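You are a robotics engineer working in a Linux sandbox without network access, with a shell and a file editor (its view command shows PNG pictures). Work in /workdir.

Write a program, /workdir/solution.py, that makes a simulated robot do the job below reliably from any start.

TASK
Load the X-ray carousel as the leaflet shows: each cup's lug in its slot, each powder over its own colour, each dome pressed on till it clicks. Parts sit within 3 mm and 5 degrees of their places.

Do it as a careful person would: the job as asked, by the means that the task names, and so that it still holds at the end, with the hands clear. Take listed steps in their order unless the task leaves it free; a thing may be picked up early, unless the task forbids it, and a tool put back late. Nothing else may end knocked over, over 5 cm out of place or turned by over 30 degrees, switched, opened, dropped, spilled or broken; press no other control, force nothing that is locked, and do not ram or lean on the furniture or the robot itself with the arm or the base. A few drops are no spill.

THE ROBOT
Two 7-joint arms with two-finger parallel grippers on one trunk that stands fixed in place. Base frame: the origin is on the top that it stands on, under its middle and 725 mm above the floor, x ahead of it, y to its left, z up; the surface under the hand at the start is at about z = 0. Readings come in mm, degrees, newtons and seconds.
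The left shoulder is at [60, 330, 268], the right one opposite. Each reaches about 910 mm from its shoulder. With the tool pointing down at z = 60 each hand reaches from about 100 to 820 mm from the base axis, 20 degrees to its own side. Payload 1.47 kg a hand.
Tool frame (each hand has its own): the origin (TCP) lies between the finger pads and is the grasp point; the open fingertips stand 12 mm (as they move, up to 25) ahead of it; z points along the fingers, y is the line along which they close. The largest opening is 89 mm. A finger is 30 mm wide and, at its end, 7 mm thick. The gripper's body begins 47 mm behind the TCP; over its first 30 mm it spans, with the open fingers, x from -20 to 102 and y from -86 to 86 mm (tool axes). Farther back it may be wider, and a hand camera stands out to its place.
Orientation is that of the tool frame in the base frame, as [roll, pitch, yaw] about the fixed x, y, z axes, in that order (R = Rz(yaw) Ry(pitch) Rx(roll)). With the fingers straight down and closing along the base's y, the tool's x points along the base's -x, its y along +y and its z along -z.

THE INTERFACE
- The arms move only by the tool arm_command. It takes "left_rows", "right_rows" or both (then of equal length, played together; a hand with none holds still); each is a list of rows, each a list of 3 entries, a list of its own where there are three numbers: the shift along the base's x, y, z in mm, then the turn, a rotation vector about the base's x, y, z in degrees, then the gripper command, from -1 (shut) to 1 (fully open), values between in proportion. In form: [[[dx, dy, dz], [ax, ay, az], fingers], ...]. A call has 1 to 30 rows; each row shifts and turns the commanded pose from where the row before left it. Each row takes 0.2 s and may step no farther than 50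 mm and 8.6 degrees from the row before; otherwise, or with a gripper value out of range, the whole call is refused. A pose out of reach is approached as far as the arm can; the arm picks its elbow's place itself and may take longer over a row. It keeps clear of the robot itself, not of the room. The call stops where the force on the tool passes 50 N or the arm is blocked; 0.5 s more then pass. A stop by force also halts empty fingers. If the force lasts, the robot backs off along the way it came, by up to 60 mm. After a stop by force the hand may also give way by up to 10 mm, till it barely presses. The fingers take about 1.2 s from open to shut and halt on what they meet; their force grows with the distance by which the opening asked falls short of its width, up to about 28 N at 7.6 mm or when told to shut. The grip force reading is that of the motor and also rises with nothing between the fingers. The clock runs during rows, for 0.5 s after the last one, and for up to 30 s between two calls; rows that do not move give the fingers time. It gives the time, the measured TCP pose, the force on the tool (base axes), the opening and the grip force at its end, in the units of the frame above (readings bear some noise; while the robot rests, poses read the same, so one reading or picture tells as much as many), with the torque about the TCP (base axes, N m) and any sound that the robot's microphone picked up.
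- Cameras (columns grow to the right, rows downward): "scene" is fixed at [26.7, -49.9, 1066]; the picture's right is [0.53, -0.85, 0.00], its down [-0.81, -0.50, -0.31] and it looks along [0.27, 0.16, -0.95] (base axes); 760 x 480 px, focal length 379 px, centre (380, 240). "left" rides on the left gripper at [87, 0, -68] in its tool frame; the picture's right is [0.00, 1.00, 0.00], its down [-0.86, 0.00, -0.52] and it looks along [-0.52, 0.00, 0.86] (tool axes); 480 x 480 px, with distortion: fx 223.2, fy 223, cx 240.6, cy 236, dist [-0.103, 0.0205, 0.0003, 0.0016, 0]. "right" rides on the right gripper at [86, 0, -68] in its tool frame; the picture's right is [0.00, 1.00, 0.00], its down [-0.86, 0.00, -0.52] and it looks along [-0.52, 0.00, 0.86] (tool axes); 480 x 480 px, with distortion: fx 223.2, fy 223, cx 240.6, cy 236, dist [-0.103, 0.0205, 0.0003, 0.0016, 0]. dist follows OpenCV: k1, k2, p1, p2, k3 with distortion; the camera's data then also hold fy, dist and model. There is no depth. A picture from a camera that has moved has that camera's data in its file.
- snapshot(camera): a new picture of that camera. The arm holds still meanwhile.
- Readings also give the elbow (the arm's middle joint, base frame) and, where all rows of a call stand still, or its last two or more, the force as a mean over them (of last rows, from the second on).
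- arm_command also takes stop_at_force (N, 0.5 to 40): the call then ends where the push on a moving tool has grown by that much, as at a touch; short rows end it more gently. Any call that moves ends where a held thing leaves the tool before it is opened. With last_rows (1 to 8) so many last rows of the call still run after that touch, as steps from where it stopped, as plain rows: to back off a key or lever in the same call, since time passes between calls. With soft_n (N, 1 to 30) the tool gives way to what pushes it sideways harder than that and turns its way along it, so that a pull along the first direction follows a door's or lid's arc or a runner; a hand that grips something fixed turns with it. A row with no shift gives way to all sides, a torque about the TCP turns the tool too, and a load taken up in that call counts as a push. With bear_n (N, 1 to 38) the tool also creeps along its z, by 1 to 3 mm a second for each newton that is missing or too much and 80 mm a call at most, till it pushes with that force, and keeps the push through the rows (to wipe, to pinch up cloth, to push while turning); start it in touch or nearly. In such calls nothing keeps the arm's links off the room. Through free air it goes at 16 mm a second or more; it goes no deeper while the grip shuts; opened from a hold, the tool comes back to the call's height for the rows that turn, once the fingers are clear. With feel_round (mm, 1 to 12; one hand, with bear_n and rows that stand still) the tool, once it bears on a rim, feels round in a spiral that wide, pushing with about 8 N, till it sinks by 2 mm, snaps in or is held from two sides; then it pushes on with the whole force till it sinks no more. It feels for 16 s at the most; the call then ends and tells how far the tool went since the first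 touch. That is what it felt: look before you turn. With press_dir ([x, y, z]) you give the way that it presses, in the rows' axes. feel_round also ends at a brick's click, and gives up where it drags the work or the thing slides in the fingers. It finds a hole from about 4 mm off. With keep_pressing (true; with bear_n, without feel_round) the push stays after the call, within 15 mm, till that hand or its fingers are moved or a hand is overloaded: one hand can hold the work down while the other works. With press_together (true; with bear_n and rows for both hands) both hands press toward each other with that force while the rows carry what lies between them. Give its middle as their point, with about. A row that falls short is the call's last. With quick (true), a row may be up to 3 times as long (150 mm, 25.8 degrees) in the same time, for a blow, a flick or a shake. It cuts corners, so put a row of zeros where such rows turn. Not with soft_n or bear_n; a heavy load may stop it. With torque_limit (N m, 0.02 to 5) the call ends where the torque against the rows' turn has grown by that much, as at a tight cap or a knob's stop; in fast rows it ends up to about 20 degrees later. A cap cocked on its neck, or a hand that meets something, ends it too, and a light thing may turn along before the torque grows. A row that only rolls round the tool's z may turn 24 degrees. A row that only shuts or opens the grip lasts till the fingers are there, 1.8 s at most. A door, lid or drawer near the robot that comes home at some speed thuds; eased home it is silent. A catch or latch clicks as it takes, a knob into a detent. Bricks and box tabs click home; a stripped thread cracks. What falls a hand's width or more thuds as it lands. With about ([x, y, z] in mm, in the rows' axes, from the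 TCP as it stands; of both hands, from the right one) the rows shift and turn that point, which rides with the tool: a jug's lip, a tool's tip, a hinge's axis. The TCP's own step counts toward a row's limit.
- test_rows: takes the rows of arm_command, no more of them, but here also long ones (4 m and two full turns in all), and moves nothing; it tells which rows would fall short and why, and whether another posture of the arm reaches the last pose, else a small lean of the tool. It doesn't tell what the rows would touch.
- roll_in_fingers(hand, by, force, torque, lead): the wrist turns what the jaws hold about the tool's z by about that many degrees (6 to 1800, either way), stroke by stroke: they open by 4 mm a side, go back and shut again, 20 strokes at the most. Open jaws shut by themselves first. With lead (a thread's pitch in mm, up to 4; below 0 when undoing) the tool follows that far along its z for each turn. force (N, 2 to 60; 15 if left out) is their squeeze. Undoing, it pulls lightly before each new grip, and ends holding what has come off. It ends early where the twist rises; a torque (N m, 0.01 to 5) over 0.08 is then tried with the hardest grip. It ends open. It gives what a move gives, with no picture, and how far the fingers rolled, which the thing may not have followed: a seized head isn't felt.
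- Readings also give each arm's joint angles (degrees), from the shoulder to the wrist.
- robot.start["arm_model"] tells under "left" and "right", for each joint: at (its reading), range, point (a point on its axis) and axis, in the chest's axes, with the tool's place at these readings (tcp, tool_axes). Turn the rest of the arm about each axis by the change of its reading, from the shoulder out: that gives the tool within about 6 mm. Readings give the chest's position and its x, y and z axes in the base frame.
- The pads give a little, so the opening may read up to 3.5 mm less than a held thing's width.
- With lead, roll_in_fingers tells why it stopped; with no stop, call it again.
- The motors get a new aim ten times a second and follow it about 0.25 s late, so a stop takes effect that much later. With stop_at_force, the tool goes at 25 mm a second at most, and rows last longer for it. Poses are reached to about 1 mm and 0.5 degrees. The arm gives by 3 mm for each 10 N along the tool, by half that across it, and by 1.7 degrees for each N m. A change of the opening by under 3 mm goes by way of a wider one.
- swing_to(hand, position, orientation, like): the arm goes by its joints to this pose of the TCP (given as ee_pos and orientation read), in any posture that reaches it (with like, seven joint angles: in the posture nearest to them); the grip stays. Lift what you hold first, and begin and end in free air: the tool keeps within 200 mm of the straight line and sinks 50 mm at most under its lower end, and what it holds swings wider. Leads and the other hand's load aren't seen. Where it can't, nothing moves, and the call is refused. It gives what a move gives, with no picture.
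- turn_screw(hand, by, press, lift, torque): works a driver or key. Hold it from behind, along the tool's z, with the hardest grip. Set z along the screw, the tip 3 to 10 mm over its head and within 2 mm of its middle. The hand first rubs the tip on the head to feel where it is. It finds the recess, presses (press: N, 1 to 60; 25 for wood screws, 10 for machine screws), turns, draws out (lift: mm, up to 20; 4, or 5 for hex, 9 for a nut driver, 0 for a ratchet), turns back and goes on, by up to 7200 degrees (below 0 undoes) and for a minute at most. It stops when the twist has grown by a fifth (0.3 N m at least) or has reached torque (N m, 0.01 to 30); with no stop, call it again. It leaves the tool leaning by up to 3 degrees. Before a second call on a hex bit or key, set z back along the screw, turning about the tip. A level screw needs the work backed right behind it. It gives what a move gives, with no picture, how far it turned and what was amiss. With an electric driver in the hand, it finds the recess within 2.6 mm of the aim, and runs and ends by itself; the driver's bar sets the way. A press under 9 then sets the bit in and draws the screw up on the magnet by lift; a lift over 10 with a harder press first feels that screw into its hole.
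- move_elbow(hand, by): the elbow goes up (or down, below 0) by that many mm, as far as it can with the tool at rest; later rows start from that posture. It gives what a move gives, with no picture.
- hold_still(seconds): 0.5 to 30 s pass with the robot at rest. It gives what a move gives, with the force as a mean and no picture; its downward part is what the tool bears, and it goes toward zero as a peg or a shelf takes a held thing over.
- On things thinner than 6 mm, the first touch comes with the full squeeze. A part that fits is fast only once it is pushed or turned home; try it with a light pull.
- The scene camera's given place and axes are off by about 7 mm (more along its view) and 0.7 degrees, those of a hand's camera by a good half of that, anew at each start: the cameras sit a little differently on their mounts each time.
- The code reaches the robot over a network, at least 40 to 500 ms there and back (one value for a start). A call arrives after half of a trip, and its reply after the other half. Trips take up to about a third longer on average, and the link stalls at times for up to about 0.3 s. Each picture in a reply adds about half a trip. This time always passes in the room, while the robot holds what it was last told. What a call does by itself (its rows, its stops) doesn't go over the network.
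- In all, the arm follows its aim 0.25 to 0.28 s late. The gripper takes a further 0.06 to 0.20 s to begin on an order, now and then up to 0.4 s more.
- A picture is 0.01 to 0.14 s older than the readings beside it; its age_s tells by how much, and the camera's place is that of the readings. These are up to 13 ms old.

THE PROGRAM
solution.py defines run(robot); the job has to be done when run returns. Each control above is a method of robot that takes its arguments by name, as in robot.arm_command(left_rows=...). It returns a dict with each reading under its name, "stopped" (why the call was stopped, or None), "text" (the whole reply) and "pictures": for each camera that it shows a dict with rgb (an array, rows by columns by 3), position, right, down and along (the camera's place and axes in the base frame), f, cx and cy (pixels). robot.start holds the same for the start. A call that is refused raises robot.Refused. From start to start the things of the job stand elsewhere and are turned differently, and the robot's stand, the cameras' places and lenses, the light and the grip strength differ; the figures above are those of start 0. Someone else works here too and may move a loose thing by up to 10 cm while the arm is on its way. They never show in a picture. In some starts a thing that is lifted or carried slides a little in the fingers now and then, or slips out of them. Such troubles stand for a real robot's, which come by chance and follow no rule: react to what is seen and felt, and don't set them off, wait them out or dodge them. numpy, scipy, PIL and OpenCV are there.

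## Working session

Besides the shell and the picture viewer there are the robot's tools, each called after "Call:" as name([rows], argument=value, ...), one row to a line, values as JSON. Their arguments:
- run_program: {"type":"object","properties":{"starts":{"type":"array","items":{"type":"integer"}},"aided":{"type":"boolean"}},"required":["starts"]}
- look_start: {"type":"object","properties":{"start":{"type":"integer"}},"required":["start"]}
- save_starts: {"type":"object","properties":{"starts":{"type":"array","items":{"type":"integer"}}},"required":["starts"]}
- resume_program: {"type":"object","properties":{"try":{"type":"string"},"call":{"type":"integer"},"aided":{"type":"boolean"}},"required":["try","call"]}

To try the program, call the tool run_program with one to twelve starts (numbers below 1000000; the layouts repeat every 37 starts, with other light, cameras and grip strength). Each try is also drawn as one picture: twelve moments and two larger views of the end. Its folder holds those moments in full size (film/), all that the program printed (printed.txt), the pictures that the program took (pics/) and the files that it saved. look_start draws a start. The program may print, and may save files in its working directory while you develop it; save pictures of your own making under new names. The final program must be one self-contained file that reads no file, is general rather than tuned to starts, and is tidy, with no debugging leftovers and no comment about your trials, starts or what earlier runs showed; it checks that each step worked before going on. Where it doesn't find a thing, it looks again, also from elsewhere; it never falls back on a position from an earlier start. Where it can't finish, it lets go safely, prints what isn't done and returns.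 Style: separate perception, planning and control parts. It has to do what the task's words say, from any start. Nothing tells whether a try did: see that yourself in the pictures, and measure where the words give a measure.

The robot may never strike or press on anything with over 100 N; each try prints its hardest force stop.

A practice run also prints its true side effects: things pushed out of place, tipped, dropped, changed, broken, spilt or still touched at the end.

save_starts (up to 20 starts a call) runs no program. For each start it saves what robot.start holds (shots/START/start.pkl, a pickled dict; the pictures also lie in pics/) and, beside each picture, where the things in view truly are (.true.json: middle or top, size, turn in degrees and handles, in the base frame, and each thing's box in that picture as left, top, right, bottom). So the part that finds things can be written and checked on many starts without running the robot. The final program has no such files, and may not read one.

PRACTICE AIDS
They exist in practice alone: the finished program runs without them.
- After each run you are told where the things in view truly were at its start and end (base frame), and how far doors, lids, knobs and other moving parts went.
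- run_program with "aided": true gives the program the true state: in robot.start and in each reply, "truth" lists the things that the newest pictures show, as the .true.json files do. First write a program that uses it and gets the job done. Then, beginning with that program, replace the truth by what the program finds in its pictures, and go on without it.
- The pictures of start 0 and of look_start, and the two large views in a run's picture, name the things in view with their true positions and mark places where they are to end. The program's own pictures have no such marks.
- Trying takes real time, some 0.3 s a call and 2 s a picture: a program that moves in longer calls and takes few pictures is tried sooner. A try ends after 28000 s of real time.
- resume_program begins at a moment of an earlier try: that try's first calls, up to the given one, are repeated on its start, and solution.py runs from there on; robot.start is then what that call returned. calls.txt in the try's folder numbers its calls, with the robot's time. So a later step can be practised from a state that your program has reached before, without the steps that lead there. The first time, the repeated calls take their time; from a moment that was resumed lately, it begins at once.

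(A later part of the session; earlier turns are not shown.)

Call:
run_program(starts=[211,210,206], aided=true)

```text
start 211: the program ran to its end; ended at 1229 s after 719 calls; force stops 0; side effects: none; picture: runs/022_start211/film.png
truly, at the start (base frame, mm): sample carousel middle [239.0, -269.0, 19.0], turned 101.0 degrees; sample cup middle [227.0, -77.0, 11.0], turned -74.0 degrees; blue powder sample middle [191.0, -506.0, 7.0], turned 156.0 degrees; sample cup middle [470.0, 96.0, 11.0], turned 87.0 degrees; red powder sample middle [59.0, -712.0, 7.0], turned 68.0 degrees; sample cup middle [101.0, 167.0, 11.0], turned 155.0 degrees; green powder sample middle [346.0, -487.0, 7.0], turned 70.0 degrees; sample cup middle [80.0, -138.0, 11.0], turned -94.0 degrees; yellow powder sample middle [74.0, -582.0, 7.0], turned 147.0 degrees; sample dome middle [156.0, -40.0, 12.0], turned 79.0 degrees; sample dome middle [298.0, -76.0, 12.0], turned -8.0 degrees; sample dome middle [255.0, -565.0, 12.0], turned -157.0 degrees; sample dome middle [275.0, -444.0, 12.0], turned -10.0 degrees; leaflet middle [485.0, -295.0, 133.0], turned -89.0 degrees; box of nitrile gloves middle [600.0, 180.0, 33.0], turned -86.0 degrees
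truly, at the end (base frame, mm): sample carousel middle [235.0, -268.0, 19.0], turned 99.0 degrees; sample cup middle [281.0, -302.0, 23.0], turned -35.0 degrees; blue powder sample middle [191.0, -506.0, 7.0], turned 156.0 degrees; sample cup middle [198.0, 72.0, 11.0], turned -118.0 degrees; red powder sample middle [59.0, -712.0, 7.0], turned 68.0 degrees; sample cup middle [189.0, -234.0, 23.0], turned 145.0 degrees; green powder sample middle [346.0, -487.0, 7.0], turned 70.0 degrees; sample cup middle [268.0, -223.0, 23.0], turned 55.0 degrees; yellow powder sample middle [74.0, -582.0, 7.0], turned 147.0 degrees; sample dome middle [156.0, -40.0, 12.0], turned 79.0 degrees; sample dome middle [298.0, -76.0, 12.0], turned -8.0 degrees; sample dome middle [255.0, -565.0, 12.0], turned -157.0 degrees; sample dome middle [275.0, -444.0, 12.0], turned -10.0 degrees; box of nitrile gloves middle [600.0, 180.0, 33.0], turned -86.0 degrees
Setback: stopped in row 12 (left hand): the held thing left the tool.
Setback: stopped in row 21 (right hand): the held thing left the tool.
Setback: the right hand did not get hold of the cup.
Setback: the cup does not go into its place.
Setback: a cup is not where it was seen.
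Setback: the left hand fell short.
Setback: the left hand has no free way.
Setback: the left hand has no free way.
Setback: the left hand has no free way.
Setback: the left hand has no free way.
Setback: the left hand has no free way.
Setback: the left hand has no free way.
Setback: the left hand has no free way.
Setback: the left hand has no free way.
Setback: the left hand has no free way.
Setback: the left hand has no free way.
Setback: the left hand has no free way.
Setback: the left hand has no free way.
Setback: the left hand has no free way.
Setback: the left hand has no free way.
Setback: the left hand has no free way.
Setback: the left hand has no free way.
Setback: the left hand has no free way.
Setback: the left hand has no free way.
Setback: the left hand has no free way.
Stopping: not every cup could be put in its place.
Not done: the powder at red, the dome at red, the cup at blue, the powder at blue, the dome at blue, the powder at yellow, the dome at yellow, the powder at green, the dome at green.

start 210: the program ran to its end; ended at 367 s after 245 calls; force stops 0; side effects: none; picture: runs/022_start210/film.png
truly, at the start (base frame, mm): sample carousel middle [315.0, 200.0, 19.0], turned -90.0 degrees; sample cup middle [336.0, 619.0, 11.0], turned 104.0 degrees; blue powder sample middle [442.0, 278.0, 7.0], turned -82.0 degrees; sample cup middle [346.0, 372.0, 11.0], turned -47.0 degrees; red powder sample middle [463.0, 165.0, 7.0], turned -123.0 degrees; sample cup middle [462.0, 621.0, 11.0], turned -61.0 degrees; green powder sample middle [400.0, 71.0, 7.0], turned 65.0 degrees; sample cup middle [93.0, 485.0, 11.0], turned -172.0 degrees; yellow powder sample middle [277.0, 73.0, 7.0], turned -170.0 degrees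; sample dome middle [455.0, 451.0, 12.0], turned -96.0 degrees; sample dome middle [153.0, 412.0, 12.0], turned 82.0 degrees; sample dome middle [168.0, 20.0, 12.0], turned 126.0 degrees; sample dome middle [136.0, 240.0, 12.0], turned -49.0 degrees; leaflet middle [626.0, 126.0, 133.0], turned -97.0 degrees
truly, at the end (base frame, mm): sample carousel middle [315.0, 200.0, 19.0], turned -90.0 degrees; sample cup middle [355.0, 240.0, 23.0], turned 44.0 degrees; blue powder sample middle [352.0, 238.0, 36.0], turned -87.0 degrees; sample cup middle [355.0, 160.0, 23.0], turned -45.0 degrees; red powder sample middle [353.0, 163.0, 36.0], turned -116.0 degrees; sample cup middle [274.0, 160.0, 23.0], turned -135.0 degrees; green powder sample middle [277.0, 163.0, 36.0], turned 60.0 degrees; sample cup middle [275.0, 241.0, 23.0], turned 136.0 degrees; yellow powder sample middle [278.0, 238.0, 36.0], turned -164.0 degrees; sample dome middle [352.0, 237.0, 40.0], turned -81.0 degrees; sample dome middle [277.0, 163.0, 40.0], turned 67.0 degrees; sample dome middle [353.0, 162.0, 40.0], turned 131.0 degrees; sample dome middle [278.0, 238.0, 40.0], turned -43.0 degrees
Setback: the left hand did not get hold of the red powder.
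The carousel is loaded.

start 206: the program ran to its end; ended at 490 s after 292 calls; force stops 0; side effects: none; picture: runs/022_start206/film.png
truly, at the start (base frame, mm): sample carousel middle [226.0, 35.0, 19.0], turned -89.0 degrees; sample cup middle [179.0, -135.0, 11.0], turned 155.0 degrees; blue powder sample middle [63.0, -99.0, 7.0], turned 179.0 degrees; sample cup middle [357.0, 476.0, 11.0], turned 174.0 degrees; red powder sample middle [374.0, 56.0, 7.0], turned -27.0 degrees; sample cup middle [278.0, 289.0, 11.0], turned -122.0 degrees; green powder sample middle [229.0, -358.0, 7.0], turned 111.0 degrees; sample cup middle [71.0, 142.0, 11.0], turned 179.0 degrees; yellow powder sample middle [280.0, -174.0, 7.0], turned -143.0 degrees; sample dome middle [205.0, 475.0, 12.0], turned -46.0 degrees; sample dome middle [258.0, 201.0, 12.0], turned -125.0 degrees; sample dome middle [225.0, -275.0, 12.0], turned 178.0 degrees; sample dome middle [301.0, -303.0, 12.0], turned 19.0 degrees; leaflet middle [528.0, 39.0, 133.0], turned -84.0 degrees; box of nitrile gloves middle [600.0, 480.0, 33.0], turned -86.0 degrees
truly, at the end (base frame, mm): sample carousel middle [226.0, 35.0, 19.0], turned -89.0 degrees; sample cup middle [185.0, 76.0, 23.0], turned 136.0 degrees; blue powder sample middle [263.0, 73.0, 36.0], turned -176.0 degrees; sample cup middle [266.0, 76.0, 23.0], turned 45.0 degrees; red powder sample middle [264.0, -3.0, 36.0], turned -22.0 degrees; sample cup middle [186.0, -5.0, 23.0], turned -135.0 degrees; green powder sample middle [189.0, -2.0, 36.0], turned 131.0 degrees; sample cup middle [266.0, -5.0, 23.0], turned -44.0 degrees; yellow powder sample middle [188.0, 73.0, 36.0], turned -131.0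 degrees; sample dome middle [188.0, 73.0, 40.0], turned -33.0 degrees; sample dome middle [263.0, 73.0, 40.0], turned -120.0 degrees; sample dome middle [189.0, -3.0, 40.0], turned -177.0 degrees; sample dome middle [264.0, -2.0, 40.0], turned 4.0 degrees; box of nitrile gloves middle [600.0, 480.0, 33.0], turned -86.0 degrees
Setback: stopped in row 5 (left hand): the held thing left the tool.
Setback: the left hand did not get hold of the yellow powder.
The carousel is loaded.
```

```bash
cd /workdir && L=runs/022_start211/log.txt; grep -n "reach_for\|SETBACK\|^rest\|^insert\|^recover" $L | cut -c1-230 | head -110
```

```text
2:reach_for =========== left cup [230.2 -77.    0. ] yaw -73.3 tilt 0.0 real 11 | d[302,-80]e16s9 c[230,-77]e16s6L c[473,88]e18s4L yp[75,-574]e16s7 rp[60,-706]e15s7 d[279,-433]e24s6 bp[194,-497]e19s5 d[158,-44]e34s8 c[75,-139]e34s
17:  reach_for -> yellow cost 62 [225.8 -73.5   0. ] yaw -73.4 tilt 0.0 tool [436.3 -67.7  31.3   4.3  -0. ] | TRUE sample cup err [-0.1 -0.4  0. ] yaw -74.0 tilt 0
25:SETBACK in travel stopped in row 12 (left hand): the held thing left the tool
26:recover left
43:reach_for =========== right cup [ 276.6 -165.5    0. ] yaw -44.5 tilt 0.0 real 77 | d[298,-77]e1s9 c[473,88]e18s4L yp[84,-562]e15s7 rp[60,-706]e15s7 d[275,-432]e3s7 bp[194,-497]e19s5 d[163,-58]e9s8 c[80,-133]e3s7L c[106,165]e9s
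61:  reach_for -> yellow cost 32 [ 276.6 -165.1    0. ] yaw -45.5 tilt 0.0 tool [ 272.2   37.3   31.3 -132.8   -0. ] | TRUE sample cup err [-0.6  0.1  0. ] yaw -45.0 tilt 0
67:rest right
77:reach_for =========== right cup [ 225.  -125.6    0. ] yaw -30.2 tilt 0.0 real 134 | d[298,-77]e1s9 c[473,88]e18s4L yp[84,-562]e15s7 rp[60,-706]e15s7 d[275,-432]e3s7 bp[194,-497]e19s5 d[163,-58]e9s8 c[79,-134]e2s7L c[106,165]e9
83:  reach_for -> yellow cost 10 [ 224.7 -124.8    0. ] yaw -28.3 tilt 0.0 tool [263.1  51.2  31.3 -79.5  -0. ] | TRUE sample cup err [0.2 0.3 0. ] yaw -29.0 tilt 0
93:insert yellow (0,) carousel [ 238.5 -269.2    0. ] yaw 145.7 tilt 0.0
101:reach_for =========== right cup [  79.4 -134.     0. ] yaw -93.0 tilt 0.0 real 158 | d[298,-76]e1s9 c[473,88]e18s4L yp[84,-562]e15s7 rp[60,-706]e15s7 d[277,-442]e1s8 bp[194,-497]e19s5 d[157,-40]e3s8 c[79,-134]e2s7L c[106,165]e
108:  reach_for -> green cost 50 [  79.8 -133.2    0. ] yaw -93.2 tilt 0.0 tool [ 197.4   84.2   32.7 -137.4   -6. ] | TRUE sample cup err [-0.5  0.8  0. ] yaw -94.0 tilt 0
116:SETBACK in travel stopped in row 21 (right hand): the held thing left the tool
117:recover right
122:reach_for =========== right cup [ 229.9 -120.6    0. ] yaw 15.7 tilt 0.0 real 181 | d[298,-76]e1s9 c[473,88]e18s4L yp[84,-562]e15s7 rp[60,-706]e15s7 d[277,-442]e1s8 bp[194,-497]e19s5 d[156,-40]e2s9 c[106,165]e9s4L gp[345,-486]
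129:  reach_for -> green cost 10 [ 230.3 -120.2    0. ] yaw 15.6 tilt 0.0 tool [270.2  50.9  31.3 -25.3  -0. ] | TRUE sample cup err [ 0.1 -0.1  0. ] yaw 16.0 tilt 0
140:insert green (0,) carousel [ 238.9 -269.     0. ] yaw 145.8 tilt 0.0
148:reach_for =========== right cup [105.6 164.6   0. ] yaw 151.2 tilt 0.0 real 207 | d[298,-76]e1s9 c[473,88]e18s4L yp[84,-562]e15s7 rp[60,-706]e15s7 d[277,-442]e1s8 bp[192,-505]e10s5 d[156,-39]e2s9 c[106,165]e9s4L gp[345,-486]e6
154:  reach_for -> red cost 119 [104.5 165.5   0. ] yaw 154.6 tilt 0.0 tool [496.4  84.5  35.4  70.  -24. ] | TRUE sample cup err [-0.2  0.1  0. ] yaw 155.0 tilt 0
158:SETBACK in pick the right hand did not get hold of the cup
159:recover right
164:reach_for =========== right cup [ 33.8 175.9   0. ] yaw 156.9 tilt 0.0 real 222 | d[298,-76]e1s9 c[473,88]e18s4L yp[84,-562]e15s7 rp[60,-706]e15s7 d[277,-442]e1s8 bp[192,-505]e10s5 d[156,-39]e2s9 gp[345,-486]e6s8 c[34,176]e1s7
170:  reach_for -> red cost 142 [ 33.8 175.9   0. ] yaw 156.9 tilt 0.0 tool [505.2  92.6  35.4  64.3 -24. ] | TRUE sample cup err [0.2 0.5 0. ] yaw 156.0 tilt 0
181:insert red (0,) carousel [ 238.2 -268.7    0. ] yaw 145.7 tilt 0.0
189:insert red (1,) carousel [ 238.1 -268.6    0. ] yaw 145.9 tilt 0.0
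197:insert red (2,) carousel [ 238.  -268.8    0. ] yaw 146.0 tilt 0.0
201:SETBACK in seat the cup does not go into its place
202:recover right
203:rest right
235:reach_for =========== right cup [225.6  50.5  -0. ] yaw 119.7 tilt 0.0 real 302 | d[297,-76]e1s9 c[473,88]e18s4L yp[84,-562]e15s7 rp[60,-706]e15s7 d[277,-442]e1s8 bp[192,-505]e10s5 d[156,-39]e2s9 gp[345,-486]e6s8 c[226,51]e5s7
241:  reach_for -> red cost 78 [226.2  50.3   0. ] yaw 119.3 tilt 0.0 tool [414.7  66.3  34.8  63.  -18. ] | TRUE sample cup err [ 0.2 -0.2  0. ] yaw 120.0 tilt 0
252:insert red (0,) carousel [ 238.5 -268.9    0. ] yaw 146.3 tilt 0.0
272:insert red (1,) carousel [ 238.6 -268.8    0. ] yaw 146.2 tilt 0.0
292:insert red (2,) carousel [ 238.6 -268.9    0. ] yaw 146.3 tilt 0.0
318:reach_for =========== right cup [ 204.5 -464.6    0. ] yaw -92.3 tilt 0.0 real 388 | d[297,-76]e2s9 c[473,88]e18s4L yp[84,-562]e15s7 rp[60,-706]e15s7 d[277,-442]e1s8 bp[192,-505]e5s7 d[155,-39]e2s9 gp[345,-486]e6s8 d[256,-565]
324:SETBACK in reach_for a cup is not where it was seen
325:recover right
344:reach_for =========== left cup [470.   92.1   0. ] yaw 87.7 tilt 0.0 real 423 | d[297,-76]e2s9 c[470,92]e1s7L yp[74,-581]e3s7 rp[66,-698]e15s7 d[275,-443]e1s9 bp[191,-505]e1s7 d[172,-25]e11s9 gp[345,-485]e2s8 d[255,-564]e2s9 d
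350:  reach_for -> RELAY cost 123 [469.9  91.6   0. ] yaw 86.6 tilt 0.0 tool [474.1 -30.2  31.3  56.7  -0. ] | TRUE sample cup err [ 0.1 -0.4  0. ] yaw 87.0 tilt 0
356:rest left
366:reach_for =========== left cup [250.7  49.3   0. ] yaw 75.1 tilt 0.0 real 447 | d[298,-76]e2s9 yp[74,-581]e3s7 rp[66,-698]e15s7 d[275,-443]e1s9 bp[191,-505]e1s7 d[172,-25]e11s9 gp[345,-485]e2s8 d[255,-564]e2s9 d[347,417]e42s2 
372:  reach_for -> blue cost 139 [250.7  50.1   0. ] yaw 76.2 tilt 0.0 tool [338.3 -55.7  32.7 141.9  -6. ] | TRUE sample cup err [-0.4 -0.   0. ] yaw 77.0 tilt 0
381:SETBACK in travel the left hand fell short
382:recover left
383:rest left
394:reach_for =========== left cup [249.7  49.7   0. ] yaw -117.6 tilt 0.0 real 480 | d[297,-76]e1s9 yp[74,-581]e3s7 rp[66,-698]e15s7 d[275,-443]e1s9 bp[191,-505]e1s7 d[156,-39]e1s9 gp[345,-485]e2s8 d[255,-564]e2s9 d[347,417]e42s2
400:  reach_for -> blue cost 119 [249.8  49.7   0. ] yaw -118.0 tilt 0.0 tool [338.8 -56.   32.7 -52.   -6. ] | TRUE sample cup err [-0.1  0.2  0. ] yaw -118.0 tilt 0
408:SETBACK in travel the left hand has no free way
409:recover left
410:rest left
421:reach_for =========== left cup [249.3  50.2   0. ] yaw -117.4 tilt 0.0 real 506 | d[297,-76]e1s9 yp[74,-581]e3s7 rp[66,-698]e15s7 d[275,-443]e1s9 bp[191,-505]e1s7 d[156,-39]e1s9 gp[345,-485]e2s8 d[255,-564]e2s9 d[347,417]e42s2
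427:  reach_for -> blue cost 119 [249.6  50.6   0. ] yaw -117.2 tilt 0.0 tool [338.  -55.9  32.7 -51.3  -6. ] | TRUE sample cup err [-0.3  0.1  0. ] yaw -118.0 tilt 0
435:SETBACK in travel the left hand has no free way
436:recover left
437:rest left
448:reach_for =========== left cup [250.1  50.4   0. ] yaw -117.4 tilt 0.0 real 537 | d[297,-76]e1s9 yp[74,-581]e3s7 rp[66,-698]e15s7 d[275,-443]e1s9 bp[191,-505]e1s7 d[156,-39]e1s9 gp[345,-485]e2s8 d[255,-564]e2s9 d[347,417]e42s2
454:  reach_for -> blue cost 119 [250.   50.4   0. ] yaw -117.9 tilt 0.0 tool [338.4 -55.9  32.7 -52.   -6. ] | TRUE sample cup err [-0.8 -0.1  0. ] yaw -118.0 tilt 0
462:SETBACK in travel the left hand has no free way
463:recover left
464:rest left
475:reach_for =========== left cup [250.3  25.9   0. ] yaw -117.6 tilt 0.0 real 565 | d[297,-77]e1s9 yp[74,-581]e3s7 rp[66,-698]e15s7 d[275,-443]e1s9 bp[191,-505]e1s7 d[156,-40]e1s9 gp[345,-485]e2s8 d[255,-564]e2s9 d[347,417]e42s2
481:  reach_for -> blue cost 118 [250.1  26.2   0. ] yaw -117.5 tilt 0.0 tool [358.7 -58.   32.7 -49.5  -6. ] | TRUE sample cup err [-0.7 -0.3  0. ] yaw -118.0 tilt 0
489:SETBACK in travel the left hand has no free way
490:recover left
491:rest left
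502:reach_for =========== left cup [250.5  26.    0. ] yaw -117.7 tilt 0.0 real 591 | d[297,-76]e1s9 yp[74,-581]e3s7 rp[66,-698]e15s7 d[275,-443]e1s9 bp[191,-505]e1s7 d[156,-39]e1s9 gp[345,-485]e2s8 d[255,-564]e2s9 d[347,417]e42s2
508:  reach_for -> blue cost 118 [250.5  26.    0. ] yaw -117.3 tilt 0.0 tool [359.1 -58.   32.7 -49.3  -6. ] | TRUE sample cup err [-0.4  0.5  0. ] yaw -118.0 tilt 0
516:SETBACK in travel the left hand has no free way
517:recover left
518:rest left
529:reach_for =========== left cup [199.6  49.8   0. ] yaw -118.0 tilt 0.0 real 617 | d[297,-77]e2s9 yp[74,-581]e3s7 rp[66,-698]e15s7 d[275,-443]e1s9 bp[191,-505]e1s7 d[159,-39]e1s9 gp[345,-485]e2s8 d[255,-564]e2s9 d[347,417]e42s2
536:  reach_for -> blue cost 118 [199.8  49.8   0. ] yaw -118.0 tilt 0.0 tool [313.5 -63.6  32.7 -44.5  -6. ] | TRUE sample cup err [-0.1 -0.8  0. ] yaw -118.0 tilt 0
544:SETBACK in travel the left hand has no free way
545:recover left
546:rest left
557:reach_for =========== left cup [199.1  76.5   0. ] yaw -118.1 tilt 0.0 real 644 | d[297,-76]e2s10 yp[74,-581]e3s7 rp[66,-698]e15s7 d[275,-443]e1s9 bp[191,-505]e1s7 d[157,-36]e1s9 gp[345,-485]e2s8 d[255,-564]e2s9 d[347,417]e42s
563:  reach_for -> blue cost 119 [199.4  76.3   0. ] yaw -117.9 tilt 0.0 tool [289.8 -61.3  32.7 -46.7  -6. ] | TRUE sample cup err [-0.5 -0.2  0. ] yaw -118.0 tilt 0
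571:SETBACK in travel the left hand has no free way
572:recover left
573:rest left
584:reach_for =========== left cup [200.2  75.8   0. ] yaw -117.6 tilt 0.0 real 671 | d[297,-76]e2s10 yp[74,-581]e3s7 rp[66,-698]e15s7 d[275,-443]e1s9 bp[191,-505]e1s7 d[157,-36]e1s9 gp[345,-485]e2s8 d[255,-564]e2s9 d[347,417]e42s
590:  reach_for -> blue cost 119 [200.4  75.8   0. ] yaw -118.3 tilt 0.0 tool [290.7 -61.2  32.7 -47.2  -6. ] | TRUE sample cup err [-0.5 -0.7  0. ] yaw -118.0 tilt 0
598:SETBACK in travel the left hand has no free way
599:recover left
600:rest left
611:reach_for =========== left cup [199.7  75.5   0. ] yaw -117.5 tilt 0.0 real 699 | d[297,-76]e2s10 yp[74,-581]e3s7 rp[66,-698]e15s7 d[275,-443]e1s9 bp[191,-505]e1s7 d[157,-36]e1s9 gp[345,-485]e2s8 d[255,-564]e2s9 d[347,417]e42s
617:  reach_for -> blue cost 119 [199.8  75.5   0. ] yaw -117.7 tilt 0.0 tool [290.8 -61.3  32.7 -46.4  -6. ] | TRUE sample cup err [-0.  -0.1  0. ] yaw -118.0 tilt 0
625:SETBACK in travel the left hand has no free way
626:recover left
627:rest left
638:reach_for =========== left cup [199.8  75.    0. ] yaw -117.6 tilt 0.0 real 724 | d[297,-76]e2s10 yp[74,-581]e3s7 rp[66,-698]e15s7 d[275,-443]e1s9 bp[191,-505]e1s7 d[156,-39]e1s9 gp[345,-485]e2s8 d[255,-564]e2s9 d[347,417]e42s
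644:  reach_for -> blue cost 119 [200.2  75.    0. ] yaw -117.5 tilt 0.0 tool [291.4 -61.3  32.7 -46.2  -6. ] | TRUE sample cup err [ 0.3 -0.6  0. ] yaw -118.0 tilt 0
652:SETBACK in travel the left hand has no free way
653:recover left
654:rest left
665:reach_for =========== left cup [199.6  74.4   0. ] yaw -117.4 tilt 0.0 real 748 | d[297,-76]e2s10 yp[74,-581]e3s7 rp[66,-698]e15s7 d[275,-443]e1s9 bp[191,-505]e1s7 d[157,-36]e1s9 gp[345,-485]e2s8 d[255,-564]e2s9 d[347,417]e42s
671:  reach_for -> blue cost 119 [199.6  74.7   0. ] yaw -117.6 tilt 0.0 tool [291.3 -61.4  32.7 -46.2  -6. ] | TRUE sample cup err [-0.3  0.2  0. ] yaw -118.0 tilt 0
679:SETBACK in travel the left hand has no free way
680:recover left
681:rest left
692:reach_for =========== left cup [200.6  75.4   0. ] yaw -117.9 tilt 0.0 real 773 | d[297,-76]e2s10 yp[74,-581]e3s7 rp[66,-698]e15s7 d[275,-443]e1s9 bp[191,-505]e1s7 d[156,-39]e1s9 gp[345,-485]e2s8 d[255,-564]e2s9 d[347,417]e42s
698:  reach_for -> blue cost 119 [200.7  75.7   0. ] yaw -118.1 tilt 0.0 tool [291.  -61.1  32.7 -47.   -6. ] | TRUE sample cup err [-0.2  0.2  0. ] yaw -118.0 tilt 0
706:SETBACK in travel the left hand has no free way
707:recover left
708:rest left
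719:reach_for =========== left cup [199.9  74.8   0. ] yaw -118.0 tilt 0.0 real 798 | d[297,-76]e2s10 yp[74,-581]e3s7 rp[66,-698]e15s7 d[275,-443]e1s9 bp[191,-505]e1s7 d[156,-39]e1s9 gp[345,-485]e2s8 d[255,-564]e2s9 d[347,417]e42s
725:  reach_for -> blue cost 119 [200.2  75.    0. ] yaw -118.0 tilt 0.0 tool [291.4 -61.3  32.7 -46.7  -6. ] | TRUE sample cup err [-0.7  0.4  0. ] yaw -118.0 tilt 0
733:SETBACK in travel the left hand has no free way
734:recover left
735:rest left
```

```bash
cd /workdir && L=runs/022_start211/log.txt; sed -n '170,234p;366,420p' $L | cut -c1-330
```

```text
  reach_for -> red cost 142 [ 33.8 175.9   0. ] yaw 156.9 tilt 0.0 tool [505.2  92.6  35.4  64.3 -24. ] | TRUE sample cup err [0.2 0.5 0. ] yaw 156.0 tilt 0
   #145 t271.0 arm_c r n4  [ 47.3 169.7  63. ] [180.  -24.1 157. ] F [-0.3 -0.6 -0.4] gap 57.8 J [ 101   19  -17  126   49   39 -111]   
   #146 t273.4 arm_c r n8 {'stop_at_force': 6} [ 37.6 175.1  35.8] [179.9 -24.  157. ] F [ 0.3  1.  -0.5] gap 57.8 J [ 100   23  -14  124   53   36 -114]   
   #147 t275.6 arm_c r n2  [ 37.6 175.1  35.9] [180.  -24.1 157. ] F [ 0.4 -0.4  0.3] gap 44.4 J [ 100   23  -14  124   53   36 -114]   
   #148 snap 29 right
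  pick -> [-11.18, 0.0, 34.33] pitch 24.1 spin 1.7
   #149 t278.0 arm_c r n5  [ 58.  166.6  83.5] [180.  -24.1 157. ] F [ 0.3  0.  -0.7] gap 44.4 J [ 102   16  -19  126   46   41 -109]   HELD d[ 0.1  0.3 -0.4] yaw 1 tilt 0
   #151 t282.9 arm_c r n18  [ 198.  -241.3   84.3] [-179.9  -24.   147.6] F [-0.8 -0.4 -0.3] gap 44.4 J [  42  -44  -38  175   -9   60 -126]   HELD d[-0.1  0.3 -0.7] yaw -0 tilt 0
   #152 t284.4 move_ r n0  [ 198.3 -241.3   84.3] [-179.9  -24.   147.6] F [ 0.1 -0.3 -0.7] gap 44.4 J [  20  -38  -10  174   12   61 -142]   HELD d[ 0.1  0.2 -0.6] yaw -0 tilt 0
   #153 snap 30 right
  check_grip -> True [-12.46, 0.01, 37.2] pitch 24.1 spin 1.9| TRUE sample cup err [-0.2 -0.1 -3.8] yaw 146.0 tilt 0
insert red (0,) carousel [ 238.2 -268.7    0. ] yaw 145.7 tilt 0.0
   #154 t288.8 arm_c r n15 {'stop_at_force': 3} [ 198.  -241.2   48.5] [-179.9  -24.   147.6] F [-0.5 -0.1 -1. ] gap 44.4 J [  22  -28  -11  176   15   50 -146]   HELD d[ 1.   0.2 -3.4] yaw 0 tilt 0
  touch_down -> off [ 0.3 -0.4 -2.5]
  insert -> False
   #155 t290.6 arm_c r n5  [ 212.3 -250.7   87.3] [-179.9  -24.   147.6] F [-0.2  0.1 -0.3] gap 44.4 J [  19  -35  -12  172   11   61 -144]   HELD d[ 1.1 -0.3 -3.6] yaw 0 tilt 0
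   #157 t292.5 arm_c r n3  [ 197.2 -242.2   87.6] [-179.9  -24.1  147.1] F [-0.9 -0.5 -1.5] gap 44.4 J [  20  -39  -10  174   12   62 -142]   HELD d[ 1.1  0.1 -3.3] yaw 1 tilt 0
   #158 snap 31 right
  check_grip -> True [-12.46, 0.01, 37.2] pitch 24.1 spin 1.9| TRUE sample cup err [-0.4  0.1 -3.4] yaw 146.0 tilt 0
insert red (1,) carousel [ 238.1 -268.6    0. ] yaw 145.9 tilt 0.0
   #159 t297.2 arm_c r n16 {'stop_at_force': 3} [ 197.  -241.1   49.4] [179.6 -24.1 147.8] F [ 1.9  0.3 -1. ] gap 44.4 J [  23  -29  -12  177   15   50 -146]   HELD d[ 0.6 -0.  -2.6] yaw 0 tilt 0
  touch_down -> off [-0.4 -0.2 -1.6]
  insert -> False
   #160 t299.0 arm_c r n5  [ 210.6 -249.7   86.9] [-179.8  -24.2  147.6] F [ 0.4 -0.1 -0.2] gap 44.4 J [  18  -35  -11  172   11   61 -144]   HELD d[ 1.  -0.4 -3. ] yaw 0 tilt 0
   #162 t300.9 arm_c r n3  [ 196.5 -242.1   86.2] [-179.8  -24.2  147.6] F [0.2 0.1 0. ] gap 44.4 J [  19  -38   -9  174   12   62 -142]   HELD d[ 1.4 -0.1 -3.6] yaw 0 tilt 0
   #163 snap 32 right
  check_grip -> True [-12.46, 0.01, 37.2] pitch 24.1 spin 2.2| TRUE sample cup err [-0.2  0.1 -3.8] yaw 146.0 tilt 0
insert red (2,) carousel [ 238.  -268.8    0. ] yaw 146.0 tilt 0.0
   #164 t305.5 arm_c r n16 {'stop_at_force': 3} [ 197.8 -241.1   48.4] [179.8 -23.9 147.8] F [ 0.8 -0.1  0.5] gap 44.4 J [  22  -28  -11  177   16   49 -146]   HELD d[ 0.9  0.1 -3.6] yaw 0 tilt 0
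  touch_down -> off [ 0.5  0.1 -2.6]
  insert -> False
SETBACK in seat the cup does not go into its place
recover right
rest right
   #165 t307.3 arm_c r n5  [ 212.5 -250.3   87.2] [180.  -24.2 148. ] F [1.1 0.4 0. ] gap 44.4 J [  19  -34  -12  172   11   61 -145]   HELD d[ 1.5  0.1 -3.5] yaw 1 tilt 2
   #167 t311.4 arm_c r n13  [225.7  47.3  86.2] [-179.8  -24.3  121.9] F [-0.4 -0.2 -0.7] gap 44.4 J [  48    0   12  147   47   30 -102]   HELD d[ 1.3  0.3 -3.6] yaw 1 tilt 2
   #168 snap 33 right
  check_grip -> False [-11.35, -0.0, 34.76] pitch 24.1 spin 2.0| TRUE sample cup err [-0.6  0.  -0.2] yaw 121.0 tilt 2
   #170 t314.6 arm_c r n3  [226.9  47.5  84.5] [-179.8  -24.3  122. ] F [ 0.2  0.6 -0.6] gap 44.4 J [  48    0   12  147   47   30 -102]   HELD d[ 0.   0.1 -0.9] yaw 1 tilt 2
   #171 t319.5 arm_c r n20 {'stop_at_force': 3} [227.5  47.4  35.8] [-180.   -23.8  121.5] F [ 0.9 -0.8 -0.3] gap 44.4 J [  48    9   14  146   56   22 -112] STOP stopped in row 20 (right hand): the force on the tool changed by as much as was asked; the  HELD d[-0.8 -0.2 -1. ] yaw 0 tilt 0
  touch_down -> off [0.5 0.7 1.4]
   #172 t321.1 arm_c r n2  [228.5  46.8  35.6] [-180.   -23.8  121.5] F [-0.3 -0.5 -0.1] gap 53.5 J [  48    9   14  146   56   22 -112]   HELD d[ 1.1 -0.2 -0.4] yaw 0 tilt 0
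   #173 t323.2 arm_c r n6  [242.8  19.5 106. ] [-180.   -23.8  121.5] F [ 0.2  0.6 -0.5] gap 53.5 J [  45   -6   10  149   43   35 -102]   
   #174 t325.1 arm_c r n2  [242.8  19.7 105.9] [-180.   -23.8  121.5] F [-0.5  0.1 -0.2] gap 88.8 J [  45   -6   10  149   43   35 -102]   
   #175 snap 34 right
seek_lost right
calibrate right
   #177 t330.3 arm_c r n11  [ 289.  -209.3  129.6] [179.8  -0.2 143.2] F [-0.6 -0.7 -0.2] gap 88.8 J [  27  -36    1  166    1   50 -116]   
   #178 snap 35 right
   #180 t337.0 arm_c r n19  [ 304.7 -245.3   89.4] [-179.8    0.    19.3] F [-0.3 -0.4  0.5] gap 88.8 J [ -1 -31  24 169  19  42 -14]   
   #181 t338.4 move_ r n0  [ 304.5 -245.2   89.4] [-179.9    0.    19.3] F [-0.6  0.1 -0.5] gap 88.8 J [ 12 -29   8 169   7  40  -5]   
   #182 snap 36 right
   #184 t344.6 arm_c r n19  [ 314.  -284.6  109.6] [-180.    -0.4 -104.7] F [-0.6 -0.4 -0.4] gap 88.8 J [-15 -37  29 167  23  48  98]   
   #185 t345.9 move_ r n0  [ 314.  -284.5  109.5] [-180.    -0.4 -104.7] F [ 0.1  0.8 -0.6] gap 88.8 J [ -8 -35  21 167  16  47 104]   
   #186 snap 37 right
  calibrate -> [ 83.4  -4.6 -63.5] [ 238.6 -269.6    0. ] yaw 146.1 tilt 0.0
   #188 t349.1 arm_c r n3  [ 312.8 -284.8  129.4] [-179.9    0.1 -104.7] F [-1.2  1.5  0. ] gap 88.8 J [ -8 -38  19 166  15  52 103]   
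   #189 t350.4 move_ r n0  [ 312.9 -284.9  129.4] [-179.9    0.1 -104.7] F [-0.3 -0.2 -0.6] gap 88.8 J [  3 -37   8 166   6  51 110]   
   #190 snap 38 right
   #192 t356.6 arm_c r n19  [ 304.9 -246.2   90.5] [179.8  -0.1  18.7] F [ 0.1 -1.7  0. ] gap 88.8 J [ 30 -30 -14 169 -11  40   8]   
   #193 snap 39 right
   #195 t362.7 arm_c r n19  [ 288.  -209.7  109.5] [179.8   0.1 142.5] F [ 0.3 -0.4  0.1] gap 88.8 J [ 58 -39 -35 167 -28  50 -94]   
   #196 t364.2 move_ r n0  [ 288.2 -209.7  110. ] [179.9   0.1 142.5] F [ 0.1 -0.5 -0.4] gap 88.8 J [  40  -34  -14  168  -11   46 -106]   
   #197 snap 40 right
LYING 3 cup [ 284.  -309.3   31.5] yaw -0.0 tilt 3.0 score 0.17 | TRUE sample cup err [ 2.4 -9.4 19.5] yaw -33.0 tilt 0
reach_for =========== left cup [250.7  49.3   0. ] yaw 75.1 tilt 0.0 real 447 | d[298,-76]e2s9 yp[74,-581]e3s7 rp[66,-698]e15s7 d[275,-443]e1s9 bp[191,-505]e1s7 d[172,-25]e11s9 gp[345,-485]e2s8 d[255,-564]e2s9 d[347,417]e42s2 c[251,49]e5s7
calibrate left
  calibrate -> [ 90.9   1.  -67.5] [ 234.2 -267.4    0. ] yaw 143.9 tilt 0.0
   #296 t555.1 arm_c l n12  [250.2  41.9 112.8] [-180.    -5.8   85. ] F [-0.9 -0.1  0.1] gap 57.5 J [ 43 -10  15 148  -1  47 144]   
   #297 snap 59 left
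   #299 t558.3 arm_c l n3  [250.   43.4 112.5] [180.   -5.8  86.2] F [-0.4 -0.7  0.5] gap 57.5 J [ 43 -10  15 148  -1  47 145]   
  reach_for -> blue cost 139 [250.7  50.1   0. ] yaw 76.2 tilt 0.0 tool [338.3 -55.7  32.7 141.9  -6. ] | TRUE sample cup err [-0.4 -0.   0. ] yaw 77.0 tilt 0
   #300 t560.2 arm_c l n5  [251.3  48.1  62.1] [-179.8   -5.9   86.2] F [ 0.7 -0.7  0.2] gap 57.5 J [ 42  -3  16 151  -4  37 147]   
   #301 t562.6 arm_c l n8 {'stop_at_force': 6} [251.   51.5  32.2] [-179.9   -5.9   86.2] F [-0.1 -0.4 -0.2] gap 57.5 J [ 41   2  16 152  -8  31 150]   
   #302 t564.5 arm_c l n2  [251.1  51.4  32.4] [-179.8   -5.9   86.2] F [ 0.7 -0.1  1. ] gap 43.4 J [ 41   2  16 152  -8  31 150]   
   #303 snap 60 left
  pick -> [-4.09, 0.0, 32.15] pitch 5.9 spin 11.7
   #304 t566.9 arm_c l n5  [249.8  45.5  79.1] [-179.8   -5.9   86.2] F [-0.2 -0.4 -0.2] gap 43.4 J [ 42  -6  16 150  -3  40 146]   HELD d[-0.6 -0.7 -0.4] yaw 2 tilt 0
   #306 t574.4 arm_c l n30  [ 212.7 -249.6   85.9] [ 180.    -6.5 -113.2] F [ 0.2  0.  -0.6] gap 43.4 J [ 50  34  28 100 -16  45 -29]   HELD d[-0.4 -0.2 -0.5] yaw 2 tilt 1
   #307 t575.6 arm_c l n4  [ 209.  -281.8   85.2] [-179.9   -6.1 -114.1] F [ 0.6 -0.6 -0.6] gap 43.4 J [ 54  40  27  91 -17  49 -29]   HELD d[-0.8 -0.7 -0.3] yaw 2 tilt 0
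SETBACK in travel the left hand fell short
recover left
rest left
   #309 t579.7 arm_c l n13  [247.3  50.   79. ] [ 179.5   -6.  -108.2] F [-0.4  0.7 -0.4] gap 43.4 J [ 29 -12  27 157  20  32 -70]   HELD d[-0.5  0.6 -0.4] yaw 2 tilt 1
   #310 snap 61 left
  check_grip -> True [-4.09, 0.0, 32.15] pitch 5.9 spin 11.9| TRUE sample cup err [0.4 0.2 0.6] yaw -118.0 tilt 1
   #312 t583.8 arm_c l n3  [248.5  50.   79.6] [ 179.5   -6.  -108.2] F [-0.1  0.  -1. ] gap 43.4 J [ 28 -12  27 157  20  32 -70]   HELD d[-0.8 -0.2  0.1] yaw 2 tilt 1
   #313 t588.3 arm_c l n20 {'stop_at_force': 3} [249.3  48.2  32.3] [-179.9   -5.9 -108.3] F [ 0.5 -0.1  0.9] gap 43.4 J [ 28  -1  28 158  15  19 -67] STOP stopped in row 18 (left hand): the force on the tool changed by as much as was asked; the   HELD d[-0.6 -0.2 -0.2] yaw 2 tilt 0
  touch_down -> off [-0.4 -1.1  1.9]
   #314 t590.0 arm_c l n2  [250.   49.2  32.4] [-179.9   -5.9 -108.3] F [-0.2  0.3  0.3] gap 54.3 J [ 27  -1  28 158  16  19 -67]   HELD d[0.5 0.2 0.1] yaw 2 tilt 0
   #315 t592.0 arm_c l n6  [252.5  55.8 104.1] [-179.9   -5.9 -108.3] F [-0.7 -0.7 -0.9] gap 54.3 J [ 29 -18  26 157  20  37 -71]   
   #316 t593.9 arm_c l n2  [252.5  55.8 104. ] [-179.9   -5.9 -108.3] F [ 0.6 -0.5 -0.5] gap 88.9 J [ 29 -18  26 157  20  37 -71]   
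   #317 snap 62 left
reach_for =========== left cup [249.7  49.7   0. ] yaw -117.6 tilt 0.0 real 480 | d[297,-76]e1s9 yp[74,-581]e3s7 rp[66,-698]e15s7 d[275,-443]e1s9 bp[191,-505]e1s7 d[156,-39]e1s9 gp[345,-485]e2s8 d[255,-564]e2s9 d[347,417]e42s2 c[250,50]e1s7L
calibrate left
  calibrate -> [ 90.9   1.  -67.5] [ 234.2 -267.4    0. ] yaw 143.9 tilt 0.0
   #319 t598.3 arm_c l n3  [252.1  57.2 111.4] [-179.9   -5.9 -107.5] F [-0.1 -0.3 -0.2] gap 58.3 J [ 29 -19  25 156  20  39 -70]   
   #320 snap 63 left
   #322 t602.7 arm_c l n3  [252.6  58.2 112.6] [-179.9   -5.9 -108. ] F [ 0.  -0.7  0. ] gap 58.3 J [ 29 -19  25 156  20  39 -71]   
  reach_for -> blue cost 119 [249.8  49.7   0. ] yaw -118.0 tilt 0.0 tool [338.8 -56.   32.7 -52.   -6. ] | TRUE sample cup err [-0.1  0.2  0. ] yaw -118.0 tilt 0
   #323 t604.5 arm_c l n5  [249.9  52.4  62.5] [-179.9   -5.9 -108. ] F [-0.7 -0.9 -0.2] gap 58.3 J [ 28  -9  28 158  19  27 -69]   
   #324 t606.9 arm_c l n8 {'stop_at_force': 6} [250.2  49.5  33.7] [-179.9   -5.9 -108. ] F [-0.5  0.  -1.2] gap 58.3 J [ 28  -2  28 159  16  20 -67]   
   #325 t608.7 arm_c l n2  [250.3  49.5  33.8] [-179.9   -5.9 -108. ] F [-0.6  0.3  0.4] gap 43.3 J [ 28  -2  28 159  16  20 -67]   
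   #326 snap 64 left
  pick -> [-2.71, 0.0, 33.7] pitch 5.9 spin 12.1
   #327 t611.2 arm_c l n5  [251.3  55.6  82.8] [-179.9   -5.9 -108. ] F [-0.6 -0.2 -1. ] gap 43.3 J [ 29 -14  26 158  20  32 -70]   HELD d[-0.9 -0.7 -0.1] yaw 2 tilt 0
   #328 TEST left hand would fall short: row 10, 11, 12 (row 10: the arm would meet the other arm; short by 8.0 mm and 0.0 degrees; another posture of the arm reaches the last pose)
SETBACK in travel the left hand has no free way
recover left
rest left
   #330 t613.8 arm_c l n3  [250.4  51.   82.1] [-179.9   -5.9 -108. ] F [-0.5 -0.3 -1.7] gap 43.3 J [ 29 -13  27 157  20  32 -69]   HELD d[-1.4 -0.4  0.2] yaw 2 tilt 0
   #331 snap 65 left
  check_grip -> True [-2.71, 0.0, 33.7] pitch 5.9 spin 12.4| TRUE sample cup err [-0.7 -1.3  0.3] yaw -118.0 tilt 0
   #333 t617.7 arm_c l n3  [250.3  51.1  81.8] [-179.9   -5.9 -107.5] F [-0.1 -0.4  0. ] gap 43.3 J [ 29 -13  27 157  20  32 -69]   HELD d[-1.3 -0.5 -0.1] yaw 2 tilt 0
   #334 t622.1 arm_c l n20 {'stop_at_force': 3} [249.9  50.   34.2] [-179.9   -5.8 -107.5] F [ 0.1 -0.5 -0.3] gap 43.3 J [ 28  -2  28 159  16  20 -66] STOP stopped in row 18 (left hand): the force on the tool changed by as much as was asked; the   HELD d[-1.2  0.1  0.3] yaw 2 tilt 0
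  touch_down -> off [-0.3 -0.8  2.4]
   #335 t623.5 arm_c l n2  [249.9  50.   34.2] [-179.9   -5.8 -107.5] F [-0.9 -0.3 -0.1] gap 54.5 J [ 28  -2  28 159  16  20 -66]   HELD d[-1.2  0.1  0.3] yaw 2 tilt 0
   #336 t625.6 arm_c l n6  [251.1  57.5 104.5] [ 179.9   -5.8 -107.5] F [ 0.1 -0.7  0.1] gap 54.5 J [ 29 -18  25 157  20  38 -70]   
   #337 t627.5 arm_c l n2  [251.   57.4 104.4] [ 179.9   -5.8 -107.5] F [ 1.4 -0.6  0.1] gap 88.6 J [ 29 -18  25 157  20  38 -70]   
   #338 snap 66 left
```

```bash
cd /workdir && cat dev/p1.py; ls dev; ls shots | head -50
```

```text
from ld import *
def posture(d,h): return Posture(tool_of(d,h),np.array(d[h+'_elbow']),np.array(d[h+'_joint angles']),d[h+'_finger_gap'])
def true_world(s):
    L=layout(s); w=World(true_leaflet(L),true_carousel(L))
    for t in L:
        if t['kind'] in ('box','leaflet','carousel'): continue
        sh=CUP if t['kind']=='cup' else DOME if t['kind']=='dome' else POWDER
        w.parts.append(Part(sh,upright([*t['xy'],0],t['yaw']),t['kind'] if sh is POWDER else '',sh is CUP,.8,1)); w.places.append(np.array([*t['xy'],0]))
    return w
def at(h,tool,gap=58):
    az=heading(origin(tool)-SHOULDER[h]); return Posture(tool,SHOULDER[h]+[0,0,285]-90*direction(az),np.zeros(7),gap)
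if __name__=='__main__':
  rng=np.random.default_rng(0)
  for s in range(int(sys.argv[1]),int(sys.argv[2])):
    d=start(s); w=true_world(s); arms={h:posture(d,h) for h in HANDS}; o=f'{s}'; park={}; tp=0;tg=0
    def go(h,goal,sph=None,wo=None):
        global tp
        t0=time.time(); p=plan_path(Space(w,arms,h,hand_spheres(arms[h].gap) if sph is None else sph,wo),arms[h],goal,rng,sph is not None); tp=max(tp,time.time()-t0); arms[h]=at(h,goal); return '' if p is not None else '!PATH'
    for h in HANDS:
        park[h]=plan_parking(w,arms,h)[0]; o+=f" {to_polar(h,park[h])[1]:.0f}"+go(h,park[h])
    busy='left'
    for sh in STACK:
        while w.stations_for(sh):
            P=[p for p in w.parts if p.shape is sh]
            t0=time.time(); G=plan_grasps(w,arms,[busy,OTHER[busy]],sh,P); tg=max(tg,time.time()-t0)
            if not G:
                if P: o+=f' NOGRASP{[origin(p.pose)[:2].round().tolist() for p in P]}'
                for c in w.stations_for(sh): w.loaded[c]+=1
                break
            g=G[0]; h=g.hand
            if h!=busy: o+=go(busy,plan_parking(w,arms,busy)[0]); busy=h
            o+=" "+h[0]+(f"{to_polar(h,g.tool)[4]:.0f}" if g.station and abs(to_polar(h,g.tool)[4])>1 else "")+go(h,backed_off(g.tool,HOVER)); grip=np.linalg.inv(g.tool)@g.part.pose; w.parts.remove(g.part)
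            H=carry_height(sh); arms[h]=at(h,backed_off(g.tool,H/-g.tool[2,2])); sph=hand_spheres(2*sh.radius,sh,grip)
            if g.station:
                T=plan_seating(w,arms,h,g.station,sh,grip)[0]; o+=go(h,frame([0,0,H-sh.seat])@T,sph); w.loaded[g.station]+=1
            else:
                T=plan_resting(w,arms,h,sh,grip)[0]; o+=f"[{sh.name[0]}{origin(g.part.pose)[:2].round().astype(int).tolist()} {to_polar(h,g.tool)[4]:.0f}]".replace(' ','')+go(h,frame([0,0,H])@T,sph); g.part.pose=T@grip; g.part.failures[0]+=.1; g.part.relays+=1; w.parts.append(g.part)
                if g.part.failures[0]>.25: o+='LOOP'; w.parts.remove(g.part)
            arms[h]=at(h,backed_off(T,HOVER))
    print(o,f'{tp:.1f} {tg:.1f}')
M3.npy
M5.npy
a.txt
b.txt
calR.npy
cu.py
cv0.py
dr.py
drop.py
e1.py
e2.py
e3.py
e4.py
e5.py
e6.py
ed.py
final_v1.py
g1.py
g2.py
g3.py
g4.py
g5.py
g6.py
g7.py
h1.py
h2.py
h3.py
h4.py
h5.py
held.pkl
hooks.py
hover.pkl
ins.py
k1.py
k10.py
k11.py
k12.py
k13.py
k14.py
k15.py
k16.py
k17.py
k18.py
k19.py
k2.py
k20.py
k3.py
k4.py
k5.py
k6.py
k7.py
k8.py
k9.py
ld.py
lint.py
mk.sh
p1.py
p2.py
p3.py
p4.py
sheet.py
short.py
sl.py
sol_built.py
st.sh
sv.py
t1.py
t10.py
t11.py
t12.py
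t13.py
t2.py
t2b.py
t3.py
t4.py
t4b.py
t5.py
t5a.py
t6.py
t7.py
t8.py
t9.py
tr.py
v.sh
x.py
xlib.py
0
1
10
11
12
13
14
15
16
17
18
19
2
20
21
22
23
24
25
26
27
28
29
3
30
31
32
33
34
35
36
37
38
39
4
5
6
7
8
9
```

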